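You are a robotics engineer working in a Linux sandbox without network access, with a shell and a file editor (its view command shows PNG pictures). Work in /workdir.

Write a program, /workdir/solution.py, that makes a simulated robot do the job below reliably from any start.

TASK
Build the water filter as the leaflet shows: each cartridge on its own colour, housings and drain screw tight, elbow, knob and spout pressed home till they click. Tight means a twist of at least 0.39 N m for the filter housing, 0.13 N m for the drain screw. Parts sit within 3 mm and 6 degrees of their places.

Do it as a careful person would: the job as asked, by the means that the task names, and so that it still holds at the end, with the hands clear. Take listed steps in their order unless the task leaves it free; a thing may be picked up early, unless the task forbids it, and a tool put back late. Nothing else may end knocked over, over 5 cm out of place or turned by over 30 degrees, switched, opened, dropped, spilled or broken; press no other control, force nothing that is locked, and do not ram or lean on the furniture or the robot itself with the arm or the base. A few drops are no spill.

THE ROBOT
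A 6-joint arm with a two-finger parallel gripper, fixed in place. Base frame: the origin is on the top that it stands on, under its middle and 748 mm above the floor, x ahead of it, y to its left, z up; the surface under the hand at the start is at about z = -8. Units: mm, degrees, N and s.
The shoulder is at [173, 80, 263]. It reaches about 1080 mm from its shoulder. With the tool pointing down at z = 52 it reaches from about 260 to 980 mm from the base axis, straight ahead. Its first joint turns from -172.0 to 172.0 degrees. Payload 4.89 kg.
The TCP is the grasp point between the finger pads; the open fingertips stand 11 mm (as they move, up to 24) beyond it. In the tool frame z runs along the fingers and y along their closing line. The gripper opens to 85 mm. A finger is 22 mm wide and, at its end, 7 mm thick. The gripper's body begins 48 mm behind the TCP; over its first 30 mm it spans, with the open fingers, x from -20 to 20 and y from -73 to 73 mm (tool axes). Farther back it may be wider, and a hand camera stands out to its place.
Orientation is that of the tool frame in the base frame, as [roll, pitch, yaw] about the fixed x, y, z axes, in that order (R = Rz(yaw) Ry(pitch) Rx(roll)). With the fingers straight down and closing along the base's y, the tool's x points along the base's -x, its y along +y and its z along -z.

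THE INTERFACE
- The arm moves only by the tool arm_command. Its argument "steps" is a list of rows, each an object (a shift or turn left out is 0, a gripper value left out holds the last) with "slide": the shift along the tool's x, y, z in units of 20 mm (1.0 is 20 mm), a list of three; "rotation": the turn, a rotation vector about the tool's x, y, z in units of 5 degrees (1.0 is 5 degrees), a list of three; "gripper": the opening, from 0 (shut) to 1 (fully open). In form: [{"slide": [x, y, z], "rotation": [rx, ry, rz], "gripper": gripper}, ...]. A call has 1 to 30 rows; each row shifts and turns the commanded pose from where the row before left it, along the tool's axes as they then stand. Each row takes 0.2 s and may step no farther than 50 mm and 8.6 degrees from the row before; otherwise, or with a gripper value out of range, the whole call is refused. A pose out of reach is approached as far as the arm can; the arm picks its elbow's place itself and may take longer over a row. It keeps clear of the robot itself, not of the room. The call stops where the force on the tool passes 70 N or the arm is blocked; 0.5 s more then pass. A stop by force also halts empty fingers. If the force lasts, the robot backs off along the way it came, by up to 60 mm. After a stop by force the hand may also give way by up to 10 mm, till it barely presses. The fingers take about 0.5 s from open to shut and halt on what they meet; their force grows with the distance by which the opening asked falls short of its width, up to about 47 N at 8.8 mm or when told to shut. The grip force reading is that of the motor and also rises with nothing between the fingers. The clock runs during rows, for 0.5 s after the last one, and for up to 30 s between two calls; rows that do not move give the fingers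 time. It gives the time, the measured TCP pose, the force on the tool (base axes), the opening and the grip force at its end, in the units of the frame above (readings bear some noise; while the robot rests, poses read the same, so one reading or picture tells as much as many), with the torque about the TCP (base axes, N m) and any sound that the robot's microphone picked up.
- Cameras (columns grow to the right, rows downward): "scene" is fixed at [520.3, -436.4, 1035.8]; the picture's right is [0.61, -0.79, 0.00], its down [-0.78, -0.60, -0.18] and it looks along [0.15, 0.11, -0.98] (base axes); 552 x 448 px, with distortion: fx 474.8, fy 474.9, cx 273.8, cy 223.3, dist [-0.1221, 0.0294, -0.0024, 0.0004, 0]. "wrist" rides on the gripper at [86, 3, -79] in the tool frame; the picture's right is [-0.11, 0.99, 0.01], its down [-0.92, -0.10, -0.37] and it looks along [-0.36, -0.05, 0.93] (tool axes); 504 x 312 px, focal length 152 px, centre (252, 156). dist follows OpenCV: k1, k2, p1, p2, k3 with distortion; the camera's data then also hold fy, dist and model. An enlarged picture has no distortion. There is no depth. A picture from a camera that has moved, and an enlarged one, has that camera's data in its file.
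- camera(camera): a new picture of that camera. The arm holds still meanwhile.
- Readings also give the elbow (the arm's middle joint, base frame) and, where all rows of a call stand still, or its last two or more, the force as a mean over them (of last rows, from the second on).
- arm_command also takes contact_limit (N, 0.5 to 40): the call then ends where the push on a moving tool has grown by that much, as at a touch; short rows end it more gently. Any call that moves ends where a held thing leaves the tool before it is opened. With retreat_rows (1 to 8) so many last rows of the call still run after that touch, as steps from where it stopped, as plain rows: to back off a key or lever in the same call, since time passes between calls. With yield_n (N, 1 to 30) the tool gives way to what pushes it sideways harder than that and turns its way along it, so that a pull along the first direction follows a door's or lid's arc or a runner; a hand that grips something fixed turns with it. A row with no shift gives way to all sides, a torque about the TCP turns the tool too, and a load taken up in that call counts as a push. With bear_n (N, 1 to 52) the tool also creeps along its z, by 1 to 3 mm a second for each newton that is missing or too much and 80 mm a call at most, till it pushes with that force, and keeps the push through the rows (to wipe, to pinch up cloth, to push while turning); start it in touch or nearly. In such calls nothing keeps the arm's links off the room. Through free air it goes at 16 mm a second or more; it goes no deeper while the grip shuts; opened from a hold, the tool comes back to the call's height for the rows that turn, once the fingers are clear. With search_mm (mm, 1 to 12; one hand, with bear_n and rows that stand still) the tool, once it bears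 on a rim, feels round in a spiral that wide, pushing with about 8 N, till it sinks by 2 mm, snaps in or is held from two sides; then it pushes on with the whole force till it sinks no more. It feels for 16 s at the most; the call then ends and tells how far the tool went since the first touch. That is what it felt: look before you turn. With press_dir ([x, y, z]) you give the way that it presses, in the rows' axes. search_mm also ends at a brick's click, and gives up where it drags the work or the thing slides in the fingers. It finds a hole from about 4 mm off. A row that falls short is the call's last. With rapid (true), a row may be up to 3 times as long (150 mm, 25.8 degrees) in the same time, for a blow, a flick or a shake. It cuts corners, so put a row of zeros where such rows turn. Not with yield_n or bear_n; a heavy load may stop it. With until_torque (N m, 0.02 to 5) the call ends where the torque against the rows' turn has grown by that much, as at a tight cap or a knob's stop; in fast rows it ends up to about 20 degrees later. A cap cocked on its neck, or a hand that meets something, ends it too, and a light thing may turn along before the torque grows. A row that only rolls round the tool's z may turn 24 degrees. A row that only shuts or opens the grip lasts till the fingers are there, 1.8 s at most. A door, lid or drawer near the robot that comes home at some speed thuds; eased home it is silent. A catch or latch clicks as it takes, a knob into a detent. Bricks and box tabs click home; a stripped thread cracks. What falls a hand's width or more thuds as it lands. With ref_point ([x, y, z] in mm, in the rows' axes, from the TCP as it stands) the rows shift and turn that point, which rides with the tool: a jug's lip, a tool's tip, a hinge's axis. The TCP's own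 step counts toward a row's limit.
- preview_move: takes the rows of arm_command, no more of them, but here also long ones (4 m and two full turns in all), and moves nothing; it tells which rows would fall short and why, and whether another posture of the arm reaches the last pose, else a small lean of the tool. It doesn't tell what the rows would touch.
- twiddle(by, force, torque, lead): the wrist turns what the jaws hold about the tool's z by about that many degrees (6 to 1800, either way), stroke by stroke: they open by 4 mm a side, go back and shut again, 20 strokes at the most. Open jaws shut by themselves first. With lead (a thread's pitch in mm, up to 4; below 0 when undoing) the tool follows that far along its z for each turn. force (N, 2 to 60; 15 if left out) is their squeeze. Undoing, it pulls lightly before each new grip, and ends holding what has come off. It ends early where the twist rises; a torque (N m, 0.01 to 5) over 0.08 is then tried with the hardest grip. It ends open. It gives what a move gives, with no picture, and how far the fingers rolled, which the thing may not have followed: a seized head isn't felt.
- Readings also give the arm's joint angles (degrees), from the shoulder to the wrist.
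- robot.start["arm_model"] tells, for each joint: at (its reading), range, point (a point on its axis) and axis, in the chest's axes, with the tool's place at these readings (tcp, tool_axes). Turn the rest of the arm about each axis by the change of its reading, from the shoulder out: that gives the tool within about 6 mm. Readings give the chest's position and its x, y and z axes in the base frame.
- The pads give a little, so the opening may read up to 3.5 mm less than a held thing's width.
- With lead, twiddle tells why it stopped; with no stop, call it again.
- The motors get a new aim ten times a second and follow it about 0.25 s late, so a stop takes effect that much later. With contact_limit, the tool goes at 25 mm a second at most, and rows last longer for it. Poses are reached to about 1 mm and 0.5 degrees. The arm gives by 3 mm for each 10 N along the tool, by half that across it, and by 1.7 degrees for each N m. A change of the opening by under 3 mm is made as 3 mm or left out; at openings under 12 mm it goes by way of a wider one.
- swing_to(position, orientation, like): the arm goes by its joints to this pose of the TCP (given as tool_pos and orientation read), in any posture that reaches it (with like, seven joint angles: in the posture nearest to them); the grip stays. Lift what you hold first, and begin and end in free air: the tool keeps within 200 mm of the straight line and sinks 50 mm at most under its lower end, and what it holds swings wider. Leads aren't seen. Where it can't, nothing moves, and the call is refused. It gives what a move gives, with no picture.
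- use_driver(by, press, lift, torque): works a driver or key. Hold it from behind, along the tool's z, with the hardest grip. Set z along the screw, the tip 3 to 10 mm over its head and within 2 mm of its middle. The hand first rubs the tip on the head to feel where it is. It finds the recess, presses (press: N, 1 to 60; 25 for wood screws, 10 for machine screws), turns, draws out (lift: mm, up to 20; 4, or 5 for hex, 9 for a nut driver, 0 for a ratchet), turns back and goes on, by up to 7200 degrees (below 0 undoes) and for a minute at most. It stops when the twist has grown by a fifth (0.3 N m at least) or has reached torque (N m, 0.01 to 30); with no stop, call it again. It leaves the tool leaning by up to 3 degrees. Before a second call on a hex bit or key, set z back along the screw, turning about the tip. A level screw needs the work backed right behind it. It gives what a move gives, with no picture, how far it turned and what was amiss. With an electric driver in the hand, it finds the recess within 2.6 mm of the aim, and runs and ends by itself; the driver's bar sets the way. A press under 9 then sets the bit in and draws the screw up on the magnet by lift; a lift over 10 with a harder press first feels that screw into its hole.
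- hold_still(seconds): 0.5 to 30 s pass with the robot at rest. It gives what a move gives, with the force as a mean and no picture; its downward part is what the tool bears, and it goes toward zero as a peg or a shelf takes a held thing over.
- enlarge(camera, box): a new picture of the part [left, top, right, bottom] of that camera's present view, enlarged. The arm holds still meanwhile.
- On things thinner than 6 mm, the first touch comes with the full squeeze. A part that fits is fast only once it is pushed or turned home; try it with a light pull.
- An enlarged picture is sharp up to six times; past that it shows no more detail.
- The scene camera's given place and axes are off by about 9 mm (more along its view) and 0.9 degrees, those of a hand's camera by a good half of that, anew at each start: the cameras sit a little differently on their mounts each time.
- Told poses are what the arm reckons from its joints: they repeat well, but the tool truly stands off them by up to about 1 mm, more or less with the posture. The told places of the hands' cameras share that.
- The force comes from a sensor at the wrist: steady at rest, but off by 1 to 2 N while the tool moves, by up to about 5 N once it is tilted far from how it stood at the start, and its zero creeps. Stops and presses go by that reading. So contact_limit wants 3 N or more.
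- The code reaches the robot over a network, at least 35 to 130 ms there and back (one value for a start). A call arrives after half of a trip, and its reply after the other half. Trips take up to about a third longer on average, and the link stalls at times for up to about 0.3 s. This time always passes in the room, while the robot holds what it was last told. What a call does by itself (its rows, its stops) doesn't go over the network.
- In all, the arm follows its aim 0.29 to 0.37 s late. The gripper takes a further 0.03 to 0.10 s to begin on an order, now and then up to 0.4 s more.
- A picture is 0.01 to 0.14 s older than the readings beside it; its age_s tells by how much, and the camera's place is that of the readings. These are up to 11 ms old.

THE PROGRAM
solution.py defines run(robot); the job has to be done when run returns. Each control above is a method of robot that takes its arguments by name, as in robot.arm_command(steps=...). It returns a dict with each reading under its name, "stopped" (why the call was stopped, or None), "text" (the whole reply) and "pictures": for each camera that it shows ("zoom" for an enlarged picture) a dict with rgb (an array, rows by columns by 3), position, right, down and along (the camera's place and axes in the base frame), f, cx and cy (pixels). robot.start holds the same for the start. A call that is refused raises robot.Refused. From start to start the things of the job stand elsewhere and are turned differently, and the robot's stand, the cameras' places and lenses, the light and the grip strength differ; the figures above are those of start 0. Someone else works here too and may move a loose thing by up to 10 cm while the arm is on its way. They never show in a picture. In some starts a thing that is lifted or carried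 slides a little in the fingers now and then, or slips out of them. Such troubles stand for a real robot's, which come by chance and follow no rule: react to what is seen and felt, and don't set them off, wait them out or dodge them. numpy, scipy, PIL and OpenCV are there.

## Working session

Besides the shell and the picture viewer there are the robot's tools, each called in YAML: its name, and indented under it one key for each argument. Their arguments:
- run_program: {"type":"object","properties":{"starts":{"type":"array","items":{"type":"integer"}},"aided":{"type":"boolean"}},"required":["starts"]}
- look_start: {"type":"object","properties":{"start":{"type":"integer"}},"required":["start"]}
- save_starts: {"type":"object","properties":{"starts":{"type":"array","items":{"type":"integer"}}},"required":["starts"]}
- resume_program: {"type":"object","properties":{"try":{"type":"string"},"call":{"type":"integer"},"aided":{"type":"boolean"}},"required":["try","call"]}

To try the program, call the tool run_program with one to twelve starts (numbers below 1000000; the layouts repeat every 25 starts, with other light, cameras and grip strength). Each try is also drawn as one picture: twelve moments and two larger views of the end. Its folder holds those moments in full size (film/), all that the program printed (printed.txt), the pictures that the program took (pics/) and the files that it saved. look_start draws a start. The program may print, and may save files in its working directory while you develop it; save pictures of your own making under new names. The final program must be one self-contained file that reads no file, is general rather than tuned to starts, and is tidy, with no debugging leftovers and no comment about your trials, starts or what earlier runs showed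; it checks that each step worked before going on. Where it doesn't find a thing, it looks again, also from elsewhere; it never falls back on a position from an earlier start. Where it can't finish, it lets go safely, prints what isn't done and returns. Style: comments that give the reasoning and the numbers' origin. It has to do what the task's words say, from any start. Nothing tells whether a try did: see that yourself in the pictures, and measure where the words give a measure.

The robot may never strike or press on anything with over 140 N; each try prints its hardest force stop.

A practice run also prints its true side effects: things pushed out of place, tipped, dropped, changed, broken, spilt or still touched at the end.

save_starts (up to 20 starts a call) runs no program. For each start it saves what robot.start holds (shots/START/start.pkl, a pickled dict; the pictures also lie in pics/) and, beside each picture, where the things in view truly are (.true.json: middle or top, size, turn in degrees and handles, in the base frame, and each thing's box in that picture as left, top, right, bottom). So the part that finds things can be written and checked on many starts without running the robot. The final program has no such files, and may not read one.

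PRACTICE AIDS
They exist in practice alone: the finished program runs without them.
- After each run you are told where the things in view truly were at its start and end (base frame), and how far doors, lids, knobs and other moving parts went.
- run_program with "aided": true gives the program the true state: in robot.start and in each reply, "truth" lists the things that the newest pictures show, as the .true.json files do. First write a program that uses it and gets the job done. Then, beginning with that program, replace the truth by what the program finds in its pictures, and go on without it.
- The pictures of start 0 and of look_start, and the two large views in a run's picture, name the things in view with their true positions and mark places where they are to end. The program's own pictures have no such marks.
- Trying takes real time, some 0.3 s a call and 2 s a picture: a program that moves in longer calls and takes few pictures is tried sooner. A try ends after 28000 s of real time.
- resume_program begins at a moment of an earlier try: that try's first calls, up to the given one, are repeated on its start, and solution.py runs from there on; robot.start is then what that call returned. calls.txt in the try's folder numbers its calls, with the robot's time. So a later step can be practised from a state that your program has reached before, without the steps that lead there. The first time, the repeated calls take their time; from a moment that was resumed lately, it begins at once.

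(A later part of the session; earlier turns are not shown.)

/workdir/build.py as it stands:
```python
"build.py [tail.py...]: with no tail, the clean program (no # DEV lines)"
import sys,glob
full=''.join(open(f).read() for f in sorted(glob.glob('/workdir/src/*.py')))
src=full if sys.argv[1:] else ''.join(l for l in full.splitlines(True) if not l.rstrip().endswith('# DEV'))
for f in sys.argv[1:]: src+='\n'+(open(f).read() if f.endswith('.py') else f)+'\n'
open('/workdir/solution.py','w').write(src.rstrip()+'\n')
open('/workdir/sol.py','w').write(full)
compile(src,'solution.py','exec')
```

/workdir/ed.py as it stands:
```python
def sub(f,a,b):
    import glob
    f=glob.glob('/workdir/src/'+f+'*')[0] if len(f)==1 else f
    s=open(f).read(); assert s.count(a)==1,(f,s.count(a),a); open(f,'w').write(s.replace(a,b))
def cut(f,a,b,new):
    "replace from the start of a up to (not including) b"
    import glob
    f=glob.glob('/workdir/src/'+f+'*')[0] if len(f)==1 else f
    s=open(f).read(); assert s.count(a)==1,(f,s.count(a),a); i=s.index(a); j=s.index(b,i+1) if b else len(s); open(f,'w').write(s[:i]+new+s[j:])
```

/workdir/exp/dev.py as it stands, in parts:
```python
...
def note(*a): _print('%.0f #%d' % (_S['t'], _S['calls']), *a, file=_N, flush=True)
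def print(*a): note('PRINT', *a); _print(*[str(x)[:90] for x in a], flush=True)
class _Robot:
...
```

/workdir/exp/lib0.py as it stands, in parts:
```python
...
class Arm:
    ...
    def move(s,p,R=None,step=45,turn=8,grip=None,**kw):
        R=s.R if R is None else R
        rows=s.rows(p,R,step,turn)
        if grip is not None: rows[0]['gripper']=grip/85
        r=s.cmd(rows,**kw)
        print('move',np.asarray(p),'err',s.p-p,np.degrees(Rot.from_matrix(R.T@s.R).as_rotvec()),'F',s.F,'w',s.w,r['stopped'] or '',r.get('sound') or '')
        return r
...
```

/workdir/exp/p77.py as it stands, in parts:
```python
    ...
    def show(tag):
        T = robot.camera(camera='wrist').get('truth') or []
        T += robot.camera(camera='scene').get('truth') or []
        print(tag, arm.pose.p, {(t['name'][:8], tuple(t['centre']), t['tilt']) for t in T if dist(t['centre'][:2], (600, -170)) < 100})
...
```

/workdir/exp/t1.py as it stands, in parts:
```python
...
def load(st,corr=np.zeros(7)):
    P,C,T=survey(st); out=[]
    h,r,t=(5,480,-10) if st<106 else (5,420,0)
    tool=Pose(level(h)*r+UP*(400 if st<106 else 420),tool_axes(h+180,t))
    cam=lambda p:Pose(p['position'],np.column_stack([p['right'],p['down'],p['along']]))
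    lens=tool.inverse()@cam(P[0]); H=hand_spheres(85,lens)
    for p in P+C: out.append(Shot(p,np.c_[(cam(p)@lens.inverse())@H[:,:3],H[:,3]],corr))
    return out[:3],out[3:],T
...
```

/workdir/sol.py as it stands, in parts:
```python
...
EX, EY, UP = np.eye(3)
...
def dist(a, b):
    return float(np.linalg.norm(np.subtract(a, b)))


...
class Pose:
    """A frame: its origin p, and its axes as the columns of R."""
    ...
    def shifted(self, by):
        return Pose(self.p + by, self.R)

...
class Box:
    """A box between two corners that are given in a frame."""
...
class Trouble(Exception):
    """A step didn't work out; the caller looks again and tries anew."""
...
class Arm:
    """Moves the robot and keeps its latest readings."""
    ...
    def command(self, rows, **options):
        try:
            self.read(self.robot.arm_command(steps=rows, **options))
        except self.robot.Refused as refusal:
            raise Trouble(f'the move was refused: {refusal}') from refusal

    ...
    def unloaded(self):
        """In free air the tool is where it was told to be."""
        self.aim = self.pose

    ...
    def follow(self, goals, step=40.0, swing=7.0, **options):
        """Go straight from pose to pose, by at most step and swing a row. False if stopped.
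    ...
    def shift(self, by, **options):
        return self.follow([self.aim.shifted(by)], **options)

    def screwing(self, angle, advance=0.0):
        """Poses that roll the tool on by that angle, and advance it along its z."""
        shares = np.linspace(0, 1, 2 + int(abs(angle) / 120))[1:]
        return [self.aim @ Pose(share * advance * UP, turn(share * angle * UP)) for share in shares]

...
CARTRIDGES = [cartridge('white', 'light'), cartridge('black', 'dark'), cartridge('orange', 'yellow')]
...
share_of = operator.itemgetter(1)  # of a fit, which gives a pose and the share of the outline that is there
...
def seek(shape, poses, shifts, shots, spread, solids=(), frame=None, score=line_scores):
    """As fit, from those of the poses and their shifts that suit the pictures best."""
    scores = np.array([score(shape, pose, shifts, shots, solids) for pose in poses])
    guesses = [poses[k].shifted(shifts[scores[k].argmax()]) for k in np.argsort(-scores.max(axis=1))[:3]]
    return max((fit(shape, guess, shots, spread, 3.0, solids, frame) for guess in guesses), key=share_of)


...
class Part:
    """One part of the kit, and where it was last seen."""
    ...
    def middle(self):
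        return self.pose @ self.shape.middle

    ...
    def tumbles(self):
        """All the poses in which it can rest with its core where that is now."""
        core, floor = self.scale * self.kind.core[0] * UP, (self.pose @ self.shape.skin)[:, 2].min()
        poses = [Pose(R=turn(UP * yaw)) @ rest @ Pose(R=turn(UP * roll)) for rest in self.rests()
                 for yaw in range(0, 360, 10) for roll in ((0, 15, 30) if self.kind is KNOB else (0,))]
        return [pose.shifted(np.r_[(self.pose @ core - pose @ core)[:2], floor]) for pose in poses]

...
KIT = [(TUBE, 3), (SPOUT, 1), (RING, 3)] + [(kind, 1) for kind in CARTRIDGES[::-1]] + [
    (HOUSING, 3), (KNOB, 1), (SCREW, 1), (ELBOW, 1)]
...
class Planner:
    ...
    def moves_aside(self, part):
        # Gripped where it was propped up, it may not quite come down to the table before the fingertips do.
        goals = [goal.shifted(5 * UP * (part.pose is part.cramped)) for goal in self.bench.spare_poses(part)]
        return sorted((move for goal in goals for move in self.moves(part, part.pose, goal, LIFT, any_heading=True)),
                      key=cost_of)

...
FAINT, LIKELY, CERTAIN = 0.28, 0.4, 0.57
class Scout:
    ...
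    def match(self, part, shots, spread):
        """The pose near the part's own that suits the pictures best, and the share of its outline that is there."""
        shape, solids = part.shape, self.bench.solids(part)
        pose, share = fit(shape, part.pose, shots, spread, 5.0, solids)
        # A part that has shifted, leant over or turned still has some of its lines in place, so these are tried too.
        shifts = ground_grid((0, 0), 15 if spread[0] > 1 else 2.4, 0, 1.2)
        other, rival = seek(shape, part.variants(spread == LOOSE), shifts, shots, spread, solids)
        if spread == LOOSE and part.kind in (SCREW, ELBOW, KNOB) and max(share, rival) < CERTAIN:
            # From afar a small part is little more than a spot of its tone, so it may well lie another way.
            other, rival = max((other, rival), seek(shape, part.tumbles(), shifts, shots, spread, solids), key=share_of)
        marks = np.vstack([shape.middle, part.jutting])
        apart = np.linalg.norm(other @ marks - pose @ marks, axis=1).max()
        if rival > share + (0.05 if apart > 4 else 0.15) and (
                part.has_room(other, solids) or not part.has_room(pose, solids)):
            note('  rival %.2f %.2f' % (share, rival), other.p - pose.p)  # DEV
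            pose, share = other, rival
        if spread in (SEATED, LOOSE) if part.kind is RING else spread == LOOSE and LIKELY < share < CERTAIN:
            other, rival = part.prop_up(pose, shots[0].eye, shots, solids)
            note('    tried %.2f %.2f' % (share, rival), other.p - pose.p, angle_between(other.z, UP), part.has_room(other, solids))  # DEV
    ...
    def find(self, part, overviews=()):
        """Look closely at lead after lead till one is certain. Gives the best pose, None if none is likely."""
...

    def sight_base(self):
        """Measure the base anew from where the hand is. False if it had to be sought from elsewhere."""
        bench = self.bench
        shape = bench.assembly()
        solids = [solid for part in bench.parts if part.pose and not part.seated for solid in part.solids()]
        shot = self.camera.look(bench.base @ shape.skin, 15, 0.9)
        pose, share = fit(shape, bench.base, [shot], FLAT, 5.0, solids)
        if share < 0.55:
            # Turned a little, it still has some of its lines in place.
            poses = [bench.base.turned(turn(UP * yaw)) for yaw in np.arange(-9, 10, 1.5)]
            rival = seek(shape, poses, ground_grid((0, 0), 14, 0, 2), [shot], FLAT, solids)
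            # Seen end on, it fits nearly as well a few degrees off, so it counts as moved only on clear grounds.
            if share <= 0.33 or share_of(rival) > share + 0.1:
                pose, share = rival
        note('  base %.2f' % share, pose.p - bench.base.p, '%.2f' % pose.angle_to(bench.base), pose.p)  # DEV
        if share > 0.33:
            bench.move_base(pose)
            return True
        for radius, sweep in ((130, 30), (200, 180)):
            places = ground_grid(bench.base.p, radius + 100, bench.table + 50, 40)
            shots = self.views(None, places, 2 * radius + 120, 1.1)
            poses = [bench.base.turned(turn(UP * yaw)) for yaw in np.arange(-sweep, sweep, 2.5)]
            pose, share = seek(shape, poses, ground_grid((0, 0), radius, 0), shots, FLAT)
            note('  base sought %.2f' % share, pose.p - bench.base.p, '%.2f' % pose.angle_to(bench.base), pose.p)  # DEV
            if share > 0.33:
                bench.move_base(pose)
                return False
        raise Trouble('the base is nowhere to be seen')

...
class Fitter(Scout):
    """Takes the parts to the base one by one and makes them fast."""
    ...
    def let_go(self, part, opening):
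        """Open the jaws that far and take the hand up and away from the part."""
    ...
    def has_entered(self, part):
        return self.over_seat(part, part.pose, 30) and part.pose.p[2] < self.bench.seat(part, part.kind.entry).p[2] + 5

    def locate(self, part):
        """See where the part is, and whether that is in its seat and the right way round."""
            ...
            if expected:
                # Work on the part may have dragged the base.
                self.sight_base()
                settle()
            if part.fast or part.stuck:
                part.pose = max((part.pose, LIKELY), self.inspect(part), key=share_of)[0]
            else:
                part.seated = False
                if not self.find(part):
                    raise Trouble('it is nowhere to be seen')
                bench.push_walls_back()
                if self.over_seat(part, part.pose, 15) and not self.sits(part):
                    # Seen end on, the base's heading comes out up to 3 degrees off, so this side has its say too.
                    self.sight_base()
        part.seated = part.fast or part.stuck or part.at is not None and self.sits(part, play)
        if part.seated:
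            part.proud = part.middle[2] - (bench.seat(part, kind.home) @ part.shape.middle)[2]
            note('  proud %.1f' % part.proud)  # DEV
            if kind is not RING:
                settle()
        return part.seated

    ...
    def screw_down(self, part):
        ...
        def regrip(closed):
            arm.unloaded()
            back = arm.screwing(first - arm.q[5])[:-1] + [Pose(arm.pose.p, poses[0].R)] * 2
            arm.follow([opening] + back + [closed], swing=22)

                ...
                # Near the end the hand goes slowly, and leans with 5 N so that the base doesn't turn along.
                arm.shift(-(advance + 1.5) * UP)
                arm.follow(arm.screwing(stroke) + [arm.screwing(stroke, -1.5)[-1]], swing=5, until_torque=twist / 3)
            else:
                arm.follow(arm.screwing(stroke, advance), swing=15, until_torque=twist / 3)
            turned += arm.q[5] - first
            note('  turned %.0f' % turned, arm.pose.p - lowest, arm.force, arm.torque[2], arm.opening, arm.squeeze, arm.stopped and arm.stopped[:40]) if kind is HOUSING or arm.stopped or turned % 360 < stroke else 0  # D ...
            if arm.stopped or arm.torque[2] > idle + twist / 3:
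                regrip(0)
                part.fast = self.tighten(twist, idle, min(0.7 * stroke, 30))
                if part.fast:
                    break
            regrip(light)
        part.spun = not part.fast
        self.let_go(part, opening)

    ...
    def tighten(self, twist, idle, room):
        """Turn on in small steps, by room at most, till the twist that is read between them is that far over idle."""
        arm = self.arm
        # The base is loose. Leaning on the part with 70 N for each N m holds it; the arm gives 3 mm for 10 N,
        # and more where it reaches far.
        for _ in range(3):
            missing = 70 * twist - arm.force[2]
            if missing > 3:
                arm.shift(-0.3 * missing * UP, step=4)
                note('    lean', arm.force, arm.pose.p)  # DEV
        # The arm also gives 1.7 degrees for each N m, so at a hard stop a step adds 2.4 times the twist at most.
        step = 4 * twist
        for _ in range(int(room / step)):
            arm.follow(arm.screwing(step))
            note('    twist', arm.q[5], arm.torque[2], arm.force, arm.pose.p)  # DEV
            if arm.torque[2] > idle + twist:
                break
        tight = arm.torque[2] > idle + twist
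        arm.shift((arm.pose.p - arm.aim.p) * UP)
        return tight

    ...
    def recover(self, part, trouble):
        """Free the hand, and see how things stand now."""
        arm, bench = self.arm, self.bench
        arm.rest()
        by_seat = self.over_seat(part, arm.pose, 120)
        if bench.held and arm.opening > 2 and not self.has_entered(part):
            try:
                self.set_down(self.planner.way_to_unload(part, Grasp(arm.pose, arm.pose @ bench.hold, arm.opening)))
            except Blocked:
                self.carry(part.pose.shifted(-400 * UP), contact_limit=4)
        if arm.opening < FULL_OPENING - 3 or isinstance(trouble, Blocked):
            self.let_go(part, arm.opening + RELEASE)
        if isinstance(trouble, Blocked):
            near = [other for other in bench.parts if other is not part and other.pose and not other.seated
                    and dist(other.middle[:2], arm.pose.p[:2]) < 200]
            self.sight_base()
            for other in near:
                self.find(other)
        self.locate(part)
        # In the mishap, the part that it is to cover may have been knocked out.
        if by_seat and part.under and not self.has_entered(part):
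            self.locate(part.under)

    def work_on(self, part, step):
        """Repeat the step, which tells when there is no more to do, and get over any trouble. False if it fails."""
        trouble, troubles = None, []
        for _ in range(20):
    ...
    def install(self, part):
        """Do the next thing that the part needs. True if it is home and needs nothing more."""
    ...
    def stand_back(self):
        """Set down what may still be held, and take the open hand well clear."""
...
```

```bash
cd /workdir && sed -n 215,390p src/g_plan.py; cat exp/p74.py
```

```text
            heapq.heappush(queue, (grasp.cost, number, checks + 1, grasp))

    def hover(self, part, pose):
        """The height from which the hand comes down on a part."""
        return max(CLUTTER, (pose @ part.shape.skin)[:, 2].max() + 20 - self.bench.table)

    def put_cost(self, part, grasp, pose, drop, around):
        """The cost of setting the part down at the pose, from that far above, and leaving it."""
        tool, opening = pose @ grasp.hold.inverse(), grasp.width + RELEASE
        cost = self.strain(tool.shifted(drop * UP), self.body(opening), around)
        jutting = np.c_[pose @ part.jutting, np.zeros(len(part.jutting))]
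        if cost == np.inf or pose.z[2] > 0.9 and min(around.gaps(jutting), default=ROOM) < 6:
            return np.inf
        including = Obstacles(around.solids + part.solids(pose))
        return cost + self.way_out(tool, opening, including, self.hover(part, pose))[0]

    def moves(self, part, pose, goal, drop, any_heading=False):
        """Ways to bring the part from the pose to the goal, the best first."""
        period = 0 if any_heading else part.kind.period
        pivot = goal.p if abs(goal.z[2]) > 0.5 else goal @ part.shape.middle
        grasps = []
        for grasp in self.grasps(part, pose, part.kind.grips):
            # A round part that is laid down is rolled so that the hand comes from above.
            rolls = part.kind.period < 360 and abs(goal.z[2]) < 0.5
            grasp.goal = goal @ Pose(R=turn(-UP * heading(grasp.hold.R[2]) * rolls))
            tool = grasp.goal @ grasp.hold.inverse()
            if tool.z[2] < -0.45 and abs(tool.y[2]) < 0.5:
                grasp.cost += slant(tool)
                grasps.append(grasp)
        around, known, best = Obstacles(self.bench.obstacles(part)), {}, {}
        for grasp in itertools.islice(self.picks(part, pose, grasps, around.solids), 120):
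            if best and grasp.cost > min(map(cost_of, best.values())) + 12 * any_heading:
                break
            facing = heading((grasp.goal @ grasp.hold.inverse()).y)
            for spin in np.arange(0, 360, period) if period else np.arange(0, 360, 15) - facing:
                put = grasp.goal.turned(turn(UP * spin), pivot)
                tool = put @ grasp.hold.inverse()
                key = (*np.round(np.r_[tool.p / 2, 20 * tool.x]), len(part.jutting) and round(heading(put.y)))
                if key not in known:
                    known[key] = self.put_cost(part, grasp, put, drop, around)
                cost, sector = grasp.cost + known[key], round(heading(put.x + put.z) / 30) % 12
                if cost < best.get(sector, [np.inf])[0]:
                    best[sector] = Move(cost, grasp, put)
        return sorted(best.values(), key=cost_of)

    def moves_aside(self, part):
        # Gripped where it was propped up, it may not quite come down to the table before the fingertips do.
        goals = [goal.shifted(5 * UP * (part.pose is part.cramped)) for goal in self.bench.spare_poses(part)]
        return sorted((move for goal in goals for move in self.moves(part, part.pose, goal, LIFT, any_heading=True)),
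                      key=cost_of)

    def move_to_seat(self, part, pose):
        """The best move into the seat. A part that has to face a certain way may get there by stages."""
        seat, drop = self.bench.seat(part, part.kind.rest), part.scale * (part.kind.entry - part.kind.rest) + LIFT
        moves = self.moves(part, pose, seat, drop) + [Move(np.inf, None, None)]
        if part.kind.period == 360 and moves[0].cost > 1.5 * DETOUR:
            wrong = pose.angle_to(seat) if dist(pose.p, seat.p) < 9 else 360
            moves += [Move(cost + DETOUR * (1 + put.angle_to(seat) / 180), grasp, put)
                      for cost, grasp, put in self.moves(part, pose, seat, drop, any_heading=True)
                      if put.angle_to(seat) < wrong - 25]
        return min(moves, key=cost_of)

    def next_move(self, part):
        """The move into the seat, or else one to a spot where the part can be gripped better, or else None."""
        best = self.move_to_seat(part, part.pose)
        bearable = (3 + (part.kind.period == 360)) * DETOUR
        for move in self.moves_aside(part) if best.cost > bearable else ():
            if move.cost + bearable < best.cost:
                onward = self.move_to_seat(part, move.goal).cost
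                best = min(best, move._replace(cost=move.cost + DETOUR + onward), key=cost_of)
        if best.cost > 8 * DETOUR and part.cramped is not part.pose:
            part.cramped = part.pose
            return self.next_move(part)
        return best if best.grasp else None

    def pushes(self, part):
        """For each way that the part can slide, the shift that brings it most room within easy reach, and that room."""
        skin = part.pose @ part.shape.skin
        # What it lies on is not in its way.
        beside = [solid for solid in self.bench.solids(part) + self.bench.walls
                  if solid.distance(skin + 3 * UP).min() < solid.distance(skin).min() + 2]
        for way in spokes(36):
            rooms, pushes = [], np.outer(np.arange(0, 40 + 1.5 * part.shape.reach, 10), way)
            gaps = np.min([solid.distance(skin + pushes[:, None]) for solid in beside], axis=0)
            for push, gap in zip(pushes, gaps):
                # It glances off what it only grazes.
                if gap.min() < min(gaps[0].min(), 0) - 8:
                    break
                rooms.append(np.minimum(gap, 60).mean() + min(gap.min(), 0) - 0.1 * awkward(part.middle + push))
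            if len(rooms) > 3:
                yield pushes[3 + np.argmax(rooms[3:])], max(rooms[3:])

    def nudge(self, part):
        """Where the shut fingertips come down beside the part to push it toward more room, and the push."""
        bench, body, skin = self.bench, self.body(0), part.pose @ part.shape.skin
        bulk, options = skin.mean(axis=0), []
        for (push, room), azimuth, tilt in itertools.product(self.pushes(part), range(0, 360, 90), range(-45, 46, 15)):
            way, axes, edgewise = unit(push), tool_axes(heading(push) + azimuth, tilt), azimuth % 180 == 0
            # The tips meet it in line with its bulk, so that it doesn't just swing round.
            in_line = np.abs((skin - bulk) @ cross(UP, way)) < 14
            behind = ((bulk - skin[in_line]) @ way).max(initial=0) + 14 + edgewise * (4 + 20 * abs(axes[2, 0]))
            lowest = bench.floor_at(bulk) + 3 + PAD_WIDTH / 2 * abs(axes[2, 0])
            for rise in (max(lowest - bulk[2], -8), 8):
                tool = Pose(bulk - behind * way + rise * UP - tip_length(0) * axes[:, 2], axes)
                options.append((slant(tool) + 5 * edgewise + max(rise, 0) - room, tool, push))
        around, including = Obstacles(bench.obstacles(part)), Obstacles(bench.obstacles())
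        best = (np.inf, None, None)
        for cost, tool, push in sorted(options, key=lambda option: option[0]):
            if cost < best[0]:
                cost += max(self.strain(tool.shifted(share * push), body, around) for share in np.linspace(0, 1, 6))
            if cost < best[0]:
                cost += self.way_out(tool, 0, including, self.hover(part, part.pose))[0]
            if cost < best[0]:
                best = cost, tool, push
        if best[1] is None:
            raise Trouble('no way to grip it')
        note('  nudge %.0f' % best[0], best[2], 'az %.0f tilt %.0f' % (heading(best[1].y) + 90, np.degrees(np.arcsin(best[1].x[2]))))  # DEV
        return best[1:]

    def pick_cost(self, part, more=()):
        """The cost of just getting hold of the part, perhaps with more solids in the way."""
        grasps = self.grasps(part, part.pose, part.kind.grips) if part.pose else ()
        picks = self.picks(part, part.pose or Pose(), grasps, self.bench.obstacles(part) + list(more))
        return next(map(cost_of, picks), np.inf)

    def blocks(self, other, part):
        """Whether the other part is loose, and all that keeps the hand from the part."""
        if other is part or other.seated or not other.pose or dist(other.middle, part.middle) > 200:
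            return False
        pose, other.pose = other.pose, None
        without, other.pose = self.pick_cost(part), pose
        return without < np.inf and self.pick_cost(part) == np.inf

    def hemmed_in(self, part):
        """Whether the part will be much harder to get at once the housings stand on the base."""
        housings = [rod.placed(Pose(self.bench.on_base(at, HOUSING.home)), part.scale)
                    for at in BOSSES for rod in HOUSING.rods]
        return (min(rod.distance(part.middle) for rod in housings) < 150
                and self.pick_cost(part, housings) > self.pick_cost(part) + 2 * DETOUR)

    def way_to_unload(self, part, grasp):
        """The spare pose in which the part, held as it is, is best set down."""
        around, options = Obstacles(self.bench.obstacles(part)), [Move(np.inf, grasp, None)]
        rolls = range(0, 360, part.kind.period or 30)
        for rest, spin, roll in itertools.product(self.bench.spare_poses(part), range(0, 360, 45), rolls):
            goal = rest.turned(turn(UP * spin), rest @ part.shape.middle) @ Pose(R=turn(UP * roll))
            cost = slant(goal @ grasp.hold.inverse())
            if cost < 8:
                options.append(Move(cost + self.put_cost(part, grasp, goal.shifted(2 * UP), LIFT, around), grasp, goal))
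        goal = min(options, key=cost_of).goal
        if goal is None:
            raise Blocked('no way to set it down')
        return goal

    def rolls(self, point, opening, obstacles):
        """The widest run of poses, 5 degrees apart, in which the upright hand has room at the point."""
        body, runs = self.body(opening), [[]]
        upright = Pose(point, tool_axes(heading(point) + 180))
        q = self.kinematics.joints(upright)
        for roll in range(-165, 166, 5) if q is not None else ():
            pose = upright @ Pose(R=turn(UP * (roll - q[5])))
            if self.least_gap(pose, body, obstacles) > 0.5:
                runs[-1].append(pose)
            else:
                runs.append([])
        if not any(runs):
            raise Trouble('no room for the hand there')
        return max(runs, key=len)


def run(robot):
    "from 067_start314 call 573: rebuild the state by hand, then let the job code deal with the sunk housing"
    robot = _Robot(robot)
    start = dict(robot.start); start.update(robot.camera(camera='wrist'))
    start['arm_model'] = _pk.load(open('/workdir/shots/14/start.pkl', 'rb'))['arm_model']
    robot.start = start
    f = Fitter(robot); b = f.bench
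    L = _pk.load(open('/workdir/runs/068_start314/log.pkl', 'rb')); x = L['states'][-1]
    P = lambda p: p and Pose(*p); B = lambda v: v and Box(-v[2], v[2], Pose(v[0], v[1]))
    f.camera.lens = f.planner.lens = Pose(*L['lens']); f.camera.correction = L['cal'][3]
    b.base, b.scale, b.table, b.white, b.walls, b.rack, b.boards = P(x['base']), x['scale'], x['table'], x['white'], [B(v) for v in x['walls']], B(x['rack']), [B(v) for v in x['boards']]
    b.centre = b.base.p
    for name, pose, at, facing, seated, fast in x['parts']:
        if name == 'housing' and at[0] >= 0:
            p = Part(HOUSING, b.scale, P(pose)); p.at, p.seated, p.fast = at, True, at[0] > 0; b.parts.append(p)
    part = [p for p in b.parts if not p.fast][0]
    f.let_go(part, f.arm.opening)
    print(f.work_on(part, f.install), part.fast, part.proud)
```

```bash
cd /workdir && cat > tmp/e4.py <<'E'
from ed import *
sub('h','''            other, rival = max((other, rival), seek(shape, part.tumbles(), shifts, shots, spread, solids), key=share_of)
''','''            # Among so many poses chance makes up more of an outline, so more of it has to show.
            tumbled = seek(shape, part.tumbles(), shifts, shots, spread, solids)
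            if share_of(tumbled) > max(rival, (LIKELY + CERTAIN) / 2):
                other, rival = tumbled
''')
sub('h','''    def sight_base(self):
''','''    def find_neighbours(self, part, spot):
        """See whether the other loose parts round that spot have been knocked away."""
        for other in self.bench.parts:
            if other is not part and other.pose and not other.seated and dist(other.middle[:2], spot[:2]) < 200:
                self.find(other)

    def sight_base(self):
''')
sub('i','''            near = [other for other in bench.parts if other is not part and other.pose and not other.seated
                    and dist(other.middle[:2], arm.pose.p[:2]) < 200]
            self.sight_base()
            for other in near:
                self.find(other)
''','''            spot = arm.pose.p
            self.sight_base()
            self.find_neighbours(part, spot)
''')
sub('i','''                if not self.find(part):
                    raise Trouble('it is nowhere to be seen')
''','''                if not self.find(part):
                    if part.pose:
                        # It may have fallen to where a neighbour is still thought to be.
                        self.find_neighbours(part, part.middle)
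                    raise Trouble('it is nowhere to be seen')
''')
sub('i','''        self.locate(part)
        return self.install(part)

    def move_aside(self, part, needed):
        """Bring the part to a roomy spot, if that is needed and can be done."""
        def step(_):
            moves = self.planner.moves_aside(part) if needed(part) else []
''','''        if not self.locate(part) and part.under and not self.has_entered(part):
            # It may have taken the part under it along. A toppled cartridge gives up its tube as it is stood up.
            self.move_aside(part, lambda _: part.kind in CARTRIDGES and abs(part.pose.z[2]) < 0.9, upright=True)
            self.locate(part.under)
        return self.install(part)

    def move_aside(self, part, needed, upright=False):
        """Bring the part to a roomy spot, if that is needed and can be done."""
        def step(_):
            moves = self.planner.moves_aside(part) if needed(part) else []
            moves = [move for move in moves if move.goal.z[2] > 0.9 or not upright]
''')
E
PYTHONPATH=. python3 tmp/e4.py && cat > exp/p78.py <<'E'
def run(robot):
    "from 076_start324 call 588: rebuild the state by hand, then confirm the white cartridge"
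    robot = _Robot(robot)
    start = dict(robot.start); start.update(robot.camera(camera='wrist'))
    start['arm_model'] = _pk.load(open('/workdir/shots/24/start.pkl', 'rb'))['arm_model']
    robot.start = start
    f = Fitter(robot); b = f.bench
    L = _pk.load(open('/workdir/runs/076_start324/log.pkl', 'rb')); x = [s for s in L['states'] if s['call'] == 589][0]
    P = lambda p: p and Pose(*p); B = lambda v: v and Box(-v[2], v[2], Pose(v[0], v[1]))
    f.camera.lens = f.planner.lens = Pose(*L['lens']); f.camera.correction = L['cal'][3]
    b.base, b.scale, b.table, b.white, b.walls, b.rack, b.boards = P(x['base']), x['scale'], x['table'], x['white'], [B(v) for v in x['walls']], B(x['rack']), [B(v) for v in x['boards']]
    b.centre = x['centre']; b.ridge = [B(x['ridge'])]
    top = {}
    for name, pose, at, facing, seated, fast in x['parts']:
        p = Part([k for k, _ in KIT if k.name == name][0], b.scale, P(pose)); p.at, p.facing, p.seated, p.fast = at, facing, seated, fast; b.parts.append(p)
        p.proud = 0
    part = b.parts[9]; part.under = b.parts[2]; part.under.under = b.parts[5]
    try:
        print(f.work_on(part, f.confirm), part.seated, part.under.seated)
    except Exception: _tb.print_exc(file=_sys.stdout)
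    f.stand_back()
E
python3 build.py exp/dev.py exp/p78.py && python3 - <<'E'
import pickle
L=pickle.load(open('/workdir/runs/076_start324/log.pkl','rb')); x=[s for s in L['states'] if s['call']==589][0]
for i in (9,2,5): print(x['parts'][i][0],x['parts'][i][2:])
E
```

```text
white cartridge (array([-76.  ,  23.73,   0.  ]), 0, True, False)
core tube (array([-76.  ,  23.73,   0.  ]), 0, True, False)
seal ring (array([-76.  ,  23.73,   0.  ]), 0, True, False)
```

```bash
cd /workdir && python3 - <<'E'
from ed import *
sub('exp/p78.py','''    try:
''','''    try:
        robot.enlarge(camera='scene', box=[60, 60, 420, 352])
        f.let_go(b.parts[12], 33.2 * b.scale + 8)
        robot.enlarge(camera='scene', box=[60, 60, 420, 352])
''')
E
python3 build.py exp/dev.py exp/p78.py
```

```text
(no output)
```

resume_program:
  try: "076_start324"
  call: 585

```text
start 324: the simulator could not run this start; take another
```

```bash
cd /workdir; ls -dt runs/* | head -3; ls runs/078* ; cat runs/078*/printed.txt runs/078*/notes.txt 2>/dev/null | head -60; free -m; ps aux --sort=-%mem | head -5 | cut -c1-200
```

```text
runs/078_start324
runs/077_start324
runs/076_start322
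notes.txt
pics
printed.txt
solution.py
614 #6   match white cartridge 1 0.02 [0.3 0.6 0. ] 0.7 
614 #8   base 0.52 [-0.1 -0.1 -0. ] 0.22 [ 673.  -303.4   -2.1]
621 #14   rival 0.18 0.33 [-9.4 -4.7  5.5]
621 #14   match white cartridge 2 0.33 [-4.4  2.1  1.3] 8.7 
630 #24   candidate white cartridge 0.31 [ 642.5 -194.4   60.9] 0.9492477659583635
               total        used        free      shared  buff/cache   available
Mem:            3984         398        3449          13         425        3586
Swap:              0           0           0
USER       PID %CPU %MEM    VSZ   RSS TTY      STAT START   TIME COMMAND
root         1  0.4  0.3  69096 16196 ?        S<Ll Jan04   8:14 /process_api --firecracker-init --addr 0.0.0.0:2024 --max-ws-buffer-size 32768 --block-local-connections --log-vsock-port 5002 --contro
agent    16073  0.0  0.1   7112  4224 ?        R    21:25   0:00 ps aux --sort=-%mem
agent      449  0.0  0.0   6312  3808 ?        Ss   Jan04   0:01 bash /dev/fd/3
```

```bash
cd /workdir && ls runs/078_start324/pics | head -12; python3 - <<'E'
import cv2,glob,numpy as np
F=sorted(glob.glob('/workdir/runs/078_start324/pics/*zoom*.png'))[:2]
print(F); cv2.imwrite('/workdir/tmp/m1.png',np.hstack([cv2.imread(f) for f in F]))
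E
```

```text
629_wrist.json
629_wrist.png
630_zoom.json
630_zoom.png
634_zoom.json
634_zoom.png
635_zoom.json
635_zoom.png
636_zoom.json
636_zoom.png
637_zoom.json
637_zoom.png
['/workdir/runs/078_start324/pics/630_zoom.png', '/workdir/runs/078_start324/pics/634_zoom.png']
```

View /workdir/tmp/m1.png

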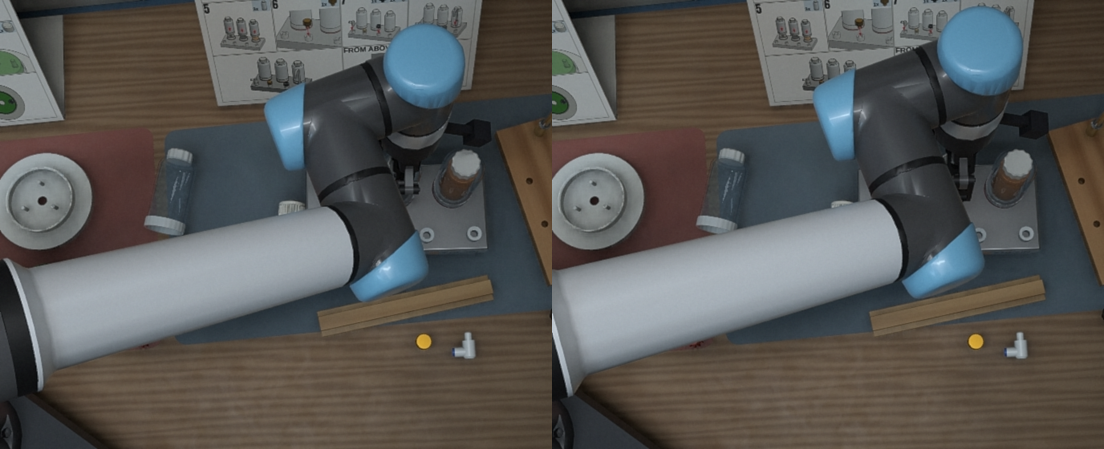

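```bash
cd /workdir && cat > solution.py <<'E'
def run(robot):
    robot.enlarge(camera='scene', box=[60, 60, 420, 352])
    robot.camera(camera='wrist')
    r = robot.hold_still(seconds=2)
    print(robot.start['text'][:900])
    robot.enlarge(camera='scene', box=[60, 60, 420, 352])
E
```

```text
(no output)
```

resume_program:
  try: "076_start324"
  call: 577

```text
start 324: the program ran to its end; ended at 604 s after 4 calls; force stops 0; side effects: wf housing0 is still touched; picture: runs/079_start324/film.png
truly, at the start (base frame, mm): filter base middle [672.0, -302.0, 22.0], turned -54.0 degrees; seal ring middle [490.0, -330.0, 14.0], turned 128.0 degrees; core tube middle [797.0, -616.0, 57.0], turned -144.0 degrees; sediment cartridge middle [671.0, -89.0, 45.0], turned -123.0 degrees; seal ring middle [557.0, -391.0, 14.0], turned -36.0 degrees; core tube middle [844.0, -561.0, 57.0], turned 154.0 degrees; carbon cartridge middle [604.0, 5.0, 45.0], turned -33.0 degrees; seal ring middle [619.0, -458.0, 14.0], turned 141.0 degrees; core tube middle [890.0, -506.0, 57.0], turned -92.0 degrees; resin cartridge middle [422.0, 39.0, 45.0], turned -104.0 degrees; filter housing middle [308.0, -299.0, 27.0], turned -171.0 degrees; filter housing middle [414.0, -158.0, 27.0], turned -30.0 degrees; filter housing middle [568.0, -137.0, 27.0], turned 24.0 degrees; inlet elbow middle [554.0, -502.0, 6.0], turned -55.0 degrees; drain screw middle [524.0, -448.0, 11.0], turned 41.0 degrees; flow knob middle [672.0, -598.0, 13.0], turned 61.0 degrees
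truly, at the end (base frame, mm): filter base middle [673.0, -303.0, 22.0], turned -55.0 degrees; seal ring middle [644.0, -216.0, 31.0], turned 144.0 degrees; sediment cartridge middle [644.0, -216.0, 88.0], turned -127.0 degrees; seal ring middle [746.0, -358.0, 31.0], turned -22.0 degrees; carbon cartridge middle [695.0, -287.0, 88.0], turned -43.0 degrees; seal ring middle [695.0, -287.0, 31.0], turned 156.0 degrees; core tube middle [645.0, -216.0, 84.0], turned -77.0 degrees; resin cartridge middle [746.0, -359.0, 88.0], turned -133.0 degrees; filter housing middle [695.0, -287.0, 98.0], turned 168.0 degrees; filter housing middle [746.0, -359.0, 98.0], turned -122.0 degrees; filter housing middle [568.0, -137.0, 27.0], turned 24.0 degrees; inlet elbow middle [554.0, -502.0, 6.0], turned -55.0 degrees; drain screw middle [524.0, -448.0, 11.0], turned 41.0 degrees; flow knob middle [672.0, -598.0, 13.0], turned 61.0 degrees; filter spout middle [934.0, -422.0, 76.0], turned 95.0 degrees; seal rest middle [558.0, -396.0, 5.0], turned -44.0 degrees
time: 601.3
tool_pos: [695.3, -287.8, 173.4]
orientation: [179.9, 0.1, -126.7]
contact_force: [-1.7, 0.4, 0.1]
wrist_torque: [-0.18, -0.4, -0.06]
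grip_width: 38.5
grasp_force: 24.6
joint angles: [-35.5, 35.1, 0.0, 84.7, 119.7, 89.9, -88.8]
elbow: [263.0, -136.2, 610.8]
joints allow a turn about the tool's z of: [260.0, -80.0]
chest position: [0.0, -0.0, 263.0]
chest axes: [[1.0, 0.0, 0.0], [0.0, 1.0, 0.0], [0.0, 0.0, 1.0]]
stopped in row 18: the torque grew by the amount asked; the commanded pose is now the measured one
```

resume_program:
  try: "076_start324"
  call: 582

```text
start 324: the program ran to its end; ended at 611 s after 4 calls; force stops 0; side effects: wf housing0 is still touched; picture: runs/080_start324/film.png
truly, at the start (base frame, mm): filter base middle [672.0, -302.0, 22.0], turned -54.0 degrees; seal ring middle [490.0, -330.0, 14.0], turned 128.0 degrees; core tube middle [797.0, -616.0, 57.0], turned -144.0 degrees; sediment cartridge middle [671.0, -89.0, 45.0], turned -123.0 degrees; seal ring middle [557.0, -391.0, 14.0], turned -36.0 degrees; core tube middle [844.0, -561.0, 57.0], turned 154.0 degrees; carbon cartridge middle [604.0, 5.0, 45.0], turned -33.0 degrees; seal ring middle [619.0, -458.0, 14.0], turned 141.0 degrees; core tube middle [890.0, -506.0, 57.0], turned -92.0 degrees; resin cartridge middle [422.0, 39.0, 45.0], turned -104.0 degrees; filter housing middle [308.0, -299.0, 27.0], turned -171.0 degrees; filter housing middle [414.0, -158.0, 27.0], turned -30.0 degrees; filter housing middle [568.0, -137.0, 27.0], turned 24.0 degrees; inlet elbow middle [554.0, -502.0, 6.0], turned -55.0 degrees; drain screw middle [524.0, -448.0, 11.0], turned 41.0 degrees; flow knob middle [672.0, -598.0, 13.0], turned 61.0 degrees
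truly, at the end (base frame, mm): filter base middle [673.0, -303.0, 22.0], turned -55.0 degrees; sediment cartridge middle [551.0, -188.0, 18.0], turned 120.0 degrees; seal ring middle [746.0, -358.0, 31.0], turned -22.0 degrees; carbon cartridge middle [695.0, -287.0, 88.0], turned -43.0 degrees; seal ring middle [695.0, -287.0, 31.0], turned 156.0 degrees; resin cartridge middle [746.0, -359.0, 88.0], turned -133.0 degrees; filter housing middle [695.0, -287.0, 98.0], turned 166.0 degrees; filter housing middle [746.0, -359.0, 98.0], turned -122.0 degrees; filter housing middle [505.0, 3.0, 28.0], turned -66.0 degrees; inlet elbow middle [554.0, -502.0, 6.0], turned -55.0 degrees; drain screw middle [524.0, -448.0, 11.0], turned 41.0 degrees; flow knob middle [672.0, -598.0, 13.0], turned 61.0 degrees; filter spout middle [934.0, -422.0, 76.0], turned 95.0 degrees; seal rest middle [558.0, -396.0, 5.0], turned -44.0 degrees; water filter leaflet middle [866.0, -72.0, 128.0], turned -53.0 degrees; filter parts block middle [836.0, -507.0, 7.0], turned -40.0 degrees
time: 608.3
tool_pos: [695.4, -287.7, 173.5]
orientation: [179.8, -0.3, -52.1]
contact_force: [-8.8, 5.2, 33.1]
wrist_torque: [0.27, -0.06, 0.15]
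grip_width: 38.9
grasp_force: 95.7
joint angles: [-35.3, 35.1, 0.0, 84.9, 120.2, 90.3, -163.2]
elbow: [264.0, -136.2, 610.8]
joints allow a turn about the tool's z of: [330.0, -10.0]
chest position: [-0.2, 0.1, 263.0]
chest axes: [[1.0, 0.0, 0.0008], [0.0, 1.0, -0.0003], [-0.0008, 0.0003, 1.0]]
```

resume_program:
  try: "076_start324"
  call: 578

```text
start 324: the program ran to its end; ended at 607 s after 4 calls; force stops 0; side effects: wf housing0 is still touched; picture: runs/081_start324/film.png
truly, at the start (base frame, mm): filter base middle [672.0, -302.0, 22.0], turned -54.0 degrees; seal ring middle [490.0, -330.0, 14.0], turned 128.0 degrees; core tube middle [797.0, -616.0, 57.0], turned -144.0 degrees; sediment cartridge middle [671.0, -89.0, 45.0], turned -123.0 degrees; seal ring middle [557.0, -391.0, 14.0], turned -36.0 degrees; core tube middle [844.0, -561.0, 57.0], turned 154.0 degrees; carbon cartridge middle [604.0, 5.0, 45.0], turned -33.0 degrees; seal ring middle [619.0, -458.0, 14.0], turned 141.0 degrees; core tube middle [890.0, -506.0, 57.0], turned -92.0 degrees; resin cartridge middle [422.0, 39.0, 45.0], turned -104.0 degrees; filter housing middle [308.0, -299.0, 27.0], turned -171.0 degrees; filter housing middle [414.0, -158.0, 27.0], turned -30.0 degrees; filter housing middle [568.0, -137.0, 27.0], turned 24.0 degrees; inlet elbow middle [554.0, -502.0, 6.0], turned -55.0 degrees; drain screw middle [524.0, -448.0, 11.0], turned 41.0 degrees; flow knob middle [672.0, -598.0, 13.0], turned 61.0 degrees
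truly, at the end (base frame, mm): filter base middle [673.0, -303.0, 22.0], turned -55.0 degrees; sediment cartridge middle [551.0, -188.0, 18.0], turned 120.0 degrees; seal ring middle [746.0, -358.0, 31.0], turned -22.0 degrees; carbon cartridge middle [695.0, -287.0, 88.0], turned -43.0 degrees; seal ring middle [695.0, -287.0, 31.0], turned 156.0 degrees; resin cartridge middle [746.0, -359.0, 88.0], turned -133.0 degrees; filter housing middle [695.0, -287.0, 98.0], turned 168.0 degrees; filter housing middle [746.0, -359.0, 98.0], turned -122.0 degrees; filter housing middle [505.0, 3.0, 28.0], turned -66.0 degrees; inlet elbow middle [554.0, -502.0, 6.0], turned -55.0 degrees; drain screw middle [524.0, -448.0, 11.0], turned 41.0 degrees; flow knob middle [672.0, -598.0, 13.0], turned 61.0 degrees; filter spout middle [934.0, -422.0, 76.0], turned 95.0 degrees; seal rest middle [558.0, -396.0, 5.0], turned -44.0 degrees; water filter leaflet middle [866.0, -72.0, 128.0], turned -53.0 degrees; filter parts block middle [836.0, -507.0, 7.0], turned -40.0 degrees
time: 604.2
tool_pos: [695.4, -287.8, 173.6]
orientation: [179.8, 0.1, -50.3]
contact_force: [-1.5, 0.2, 0.4]
mean force: [-0.1, 0.8, 0.58]
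wrist_torque: [0.32, -1.19, 0.02]
grip_width: 38.9
grasp_force: 95.2
joint angles: [-35.4, 35.2, 0.0, 84.6, 119.6, 90.1, -165.0]
elbow: [264.1, -136.0, 610.0]
joints allow a turn about the tool's z of: [340.0, -10.0]
chest position: [0.0, -0.0, 263.0]
chest axes: [[1.0, 0.0, 0.0], [0.0, 1.0, 0.0], [0.0, 0.0, 1.0]]
```

```bash
cd /workdir && cat > exp/p82.py <<'E'
def run(robot):
    start = dict(robot.start); start['arm_model'] = _pk.load(open('/workdir/shots/24/start.pkl', 'rb'))['arm_model']
    r = _Robot(robot); r.start = start
    arm = Arm(r); width = 33.2 * 1.152; opening = width + 8
    for k in range(14):
        arm.unloaded()
        back = arm.screwing(-165 + 3 * k - arm.q[5])
        arm.follow([opening] + back + back[-1:] + STAGES(width), swing=22)
        T = [arm.torque]
        for _ in range(2): arm.command([{}]); T.append(arm.torque)
        _print(k, arm.opening, np.round(np.ravel(T), 1).tolist(), arm.heard); arm.heard = ''
STAGES = lambda w: [0]
E
python3 build.py exp/dev.py exp/p82.py
```

```text
(no output)
```

resume_program:
  try: "076_start324"
  call: 577

```text
start 324: the program ran to its end; ended at 671 s after 42 calls; force stops 0; side effects: wf housing0 is still touched; picture: runs/082_start324/film.png
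truly, at the start (base frame, mm): filter base middle [672.0, -302.0, 22.0], turned -54.0 degrees; seal ring middle [490.0, -330.0, 14.0], turned 128.0 degrees; core tube middle [797.0, -616.0, 57.0], turned -144.0 degrees; sediment cartridge middle [671.0, -89.0, 45.0], turned -123.0 degrees; seal ring middle [557.0, -391.0, 14.0], turned -36.0 degrees; core tube middle [844.0, -561.0, 57.0], turned 154.0 degrees; carbon cartridge middle [604.0, 5.0, 45.0], turned -33.0 degrees; seal ring middle [619.0, -458.0, 14.0], turned 141.0 degrees; core tube middle [890.0, -506.0, 57.0], turned -92.0 degrees; resin cartridge middle [422.0, 39.0, 45.0], turned -104.0 degrees; filter housing middle [308.0, -299.0, 27.0], turned -171.0 degrees; filter housing middle [414.0, -158.0, 27.0], turned -30.0 degrees; filter housing middle [568.0, -137.0, 27.0], turned 24.0 degrees; inlet elbow middle [554.0, -502.0, 6.0], turned -55.0 degrees; drain screw middle [524.0, -448.0, 11.0], turned 41.0 degrees; flow knob middle [672.0, -598.0, 13.0], turned 61.0 degrees
truly, at the end (base frame, mm): filter base middle [673.0, -302.0, 22.0], turned -55.0 degrees; seal ring middle [643.0, -216.0, 31.0], turned 144.0 degrees; sediment cartridge middle [644.0, -215.0, 88.0], turned -134.0 degrees; seal ring middle [745.0, -357.0, 31.0], turned -21.0 degrees; carbon cartridge middle [694.0, -287.0, 88.0], turned -43.0 degrees; seal ring middle [695.0, -286.0, 31.0], turned 156.0 degrees; resin cartridge middle [745.0, -358.0, 88.0], turned -133.0 degrees; filter housing middle [694.0, -287.0, 98.0], turned 166.0 degrees; filter housing middle [745.0, -358.0, 98.0], turned -122.0 degrees; filter housing middle [568.0, -137.0, 27.0], turned 24.0 degrees; inlet elbow middle [554.0, -502.0, 6.0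], turned -55.0 degrees; drain screw middle [524.0, -448.0, 11.0], turned 41.0 degrees; flow knob middle [672.0, -598.0, 13.0], turned 61.0 degrees; filter spout middle [934.0, -422.0, 76.0], turned 95.0 degrees; seal rest middle [558.0, -396.0, 5.0], turned -44.0 degrees; water filter leaflet middle [866.0, -72.0, 128.0], turned -53.0 degrees
0 38.9 [-0.4, 1.0, 0.0, -0.1, -0.0, 0.1, 0.2, -1.2, 0.1] 
1 38.9 [0.1, -1.0, 0.0, 0.2, -1.0, 0.0, -0.2, 0.3, -0.0] 
2 39.2 [-0.0, -0.4, 0.1, 0.2, -1.1, 0.1, -0.0, -0.4, 0.1] 
3 38.9 [0.0, -0.2, -0.0, -0.4, 0.8, -0.0, -0.2, 0.7, -0.0] 
4 38.9 [-0.4, 0.9, -0.0, -0.1, 0.2, -0.0, -0.1, 0.3, -0.0] 
5 38.9 [0.0, 0.3, -0.0, -0.2, -0.2, 0.0, 0.0, -0.2, -0.0] 
6 38.5 [-0.3, 0.8, -0.0, 0.1, 0.0, -0.0, -0.0, -0.2, 0.0] 
7 37.4 [-0.0, -0.5, 0.0, -0.0, -0.4, 0.0, 0.0, -0.5, 0.0] 
8 38.2 [-0.0, -1.1, 0.1, 0.0, -1.4, 0.0, -0.0, -1.4, 0.0] 
9 38.5 [0.1, 1.4, -0.0, 0.1, 0.3, -0.1, 0.0, 1.1, 0.0] 
10 38.5 [-0.0, 0.2, 0.1, 0.2, 1.2, -0.0, 0.1, 1.3, -0.0] 
11 38.9 [-0.1, -1.4, 0.1, 0.2, 0.1, -0.0, 0.1, 1.2, -0.0] 
12 38.9 [0.1, -0.2, 0.0, -0.3, -1.1, 0.1, 0.2, 0.8, -0.1] 
13 39.2 [-0.3, -1.2, 0.1, -0.1, -0.8, 0.0, -0.1, -0.9, 0.0]
```

```bash
cd /workdir && cat > exp/p82.py <<'E'
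def run(robot):
    start = dict(robot.start); start['arm_model'] = _pk.load(open('/workdir/shots/24/start.pkl', 'rb'))['arm_model']
    r = _Robot(robot); r.start = start
    arm = Arm(r); width = 33.2 * 1.152; opening = width + 8
    for short in (1.8, 3, 4.5, 6, 7.5, 9):
        out = []
        for k in range(3):
            arm.unloaded()
            back = arm.screwing(-165 + 11 * k - arm.q[5])
            arm.follow([opening] + back + back[-1:] + [width - short], swing=22)
            T = [arm.torque]
            for _ in range(5): arm.command([{}]); T.append(arm.torque)
            out.append((arm.opening, arm.squeeze, round(float(np.linalg.norm(np.std(T, axis=0))), 2)))
        _print(short, out)
E
python3 build.py exp/dev.py exp/p82.py
```

```text
(no output)
```

resume_program:
  try: "076_start324"
  call: 577

```text
start 324: the program ran to its end; ended at 735 s after 108 calls; force stops 0; side effects: wf housing0 is still touched; picture: runs/083_start324/film.png
truly, at the start (base frame, mm): filter base middle [672.0, -302.0, 22.0], turned -54.0 degrees; seal ring middle [490.0, -330.0, 14.0], turned 128.0 degrees; core tube middle [797.0, -616.0, 57.0], turned -144.0 degrees; sediment cartridge middle [671.0, -89.0, 45.0], turned -123.0 degrees; seal ring middle [557.0, -391.0, 14.0], turned -36.0 degrees; core tube middle [844.0, -561.0, 57.0], turned 154.0 degrees; carbon cartridge middle [604.0, 5.0, 45.0], turned -33.0 degrees; seal ring middle [619.0, -458.0, 14.0], turned 141.0 degrees; core tube middle [890.0, -506.0, 57.0], turned -92.0 degrees; resin cartridge middle [422.0, 39.0, 45.0], turned -104.0 degrees; filter housing middle [308.0, -299.0, 27.0], turned -171.0 degrees; filter housing middle [414.0, -158.0, 27.0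], turned -30.0 degrees; filter housing middle [568.0, -137.0, 27.0], turned 24.0 degrees; inlet elbow middle [554.0, -502.0, 6.0], turned -55.0 degrees; drain screw middle [524.0, -448.0, 11.0], turned 41.0 degrees; flow knob middle [672.0, -598.0, 13.0], turned 61.0 degrees
truly, at the end (base frame, mm): filter base middle [673.0, -302.0, 22.0], turned -55.0 degrees; sediment cartridge middle [645.0, -215.0, 88.0], turned -134.0 degrees; seal ring middle [745.0, -357.0, 31.0], turned -21.0 degrees; carbon cartridge middle [695.0, -287.0, 88.0], turned -43.0 degrees; seal ring middle [695.0, -286.0, 31.0], turned 156.0 degrees; core tube middle [644.0, -216.0, 84.0], turned -74.0 degrees; resin cartridge middle [746.0, -358.0, 88.0], turned -133.0 degrees; filter housing middle [695.0, -287.0, 98.0], turned 168.0 degrees; filter housing middle [745.0, -358.0, 98.0], turned -122.0 degrees; filter housing middle [568.0, -137.0, 27.0], turned 24.0 degrees; inlet elbow middle [554.0, -502.0, 6.0], turned -55.0 degrees; drain screw middle [524.0, -448.0, 11.0], turned 41.0 degrees; flow knob middle [672.0, -598.0, 13.0], turned 61.0 degrees; filter spout middle [934.0, -422.0, 76.0], turned 95.0 degrees; seal rest middle [558.0, -396.0, 5.0], turned -44.0 degrees; water filter leaflet middle [866.0, -72.0, 128.0], turned -53.0 degrees
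1.8 [(38.9, 25.8, 0.06), (38.9, 25.7, 0.04), (37.4, 11.9, 0.06)]
3 [(38.9, 44.1, 0.14), (38.9, 44.1, 0.17), (37.4, 28.1, 0.16)]
4.5 [(38.9, 58.2, 0.21), (38.9, 58.6, 0.2), (37.4, 54.6, 0.22)]
6 [(38.9, 92.9, 0.83), (38.9, 93.0, 0.6), (37.4, 81.5, 0.41)]
7.5 [(38.9, 94.2, 0.35), (38.9, 94.0, 0.36), (37.4, 94.0, 0.6)]
9 [(38.9, 94.6, 0.65), (38.9, 79.1, 0.39), (37.4, 94.2, 0.89)]
```

```bash
cd /workdir && cat > tmp/e5.py <<'E'
from ed import *
sub('i','''                regrip(0)
''','''                regrip(width - 4.5)
''')
sub('i','''        # and more where it reaches far.
        for _ in range(3):
            missing = 70 * twist - arm.force[2]
            if missing > 3:
                arm.shift(-0.3 * missing * UP, step=4)
                note('    lean', arm.force, arm.pose.p)  # DEV
''','''        # and more where it reaches far. The hardest grip comes only with that: it chatters, and would shake a
        # base that stands free, with the bare cartridges on it.
        for _ in range(3):
            missing = max(70 * twist - arm.force[2], 0)
            arm.follow([arm.aim.shifted(-0.3 * missing * UP), 0], step=4)
            note('    lean', arm.force, arm.pose.p, arm.torque, arm.squeeze)  # DEV
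''')
sub('exp/p78.py','''        robot.enlarge(camera='scene', box=[60, 60, 420, 352])
        f.let_go(b.parts[12], 33.2 * b.scale + 8)
        robot.enlarge(camera='scene', box=[60, 60, 420, 352])
''','''        w = 33.2 * b.scale
        f.arm.follow([w + 8, f.arm.aim, w - 4.5])
        print(f.tighten(0.5, 0, 30))
        f.let_go(b.parts[12], w + 8)
''')
E
PYTHONPATH=. python3 tmp/e5.py && python3 build.py exp/dev.py exp/p78.py
```

```text
(no output)
```

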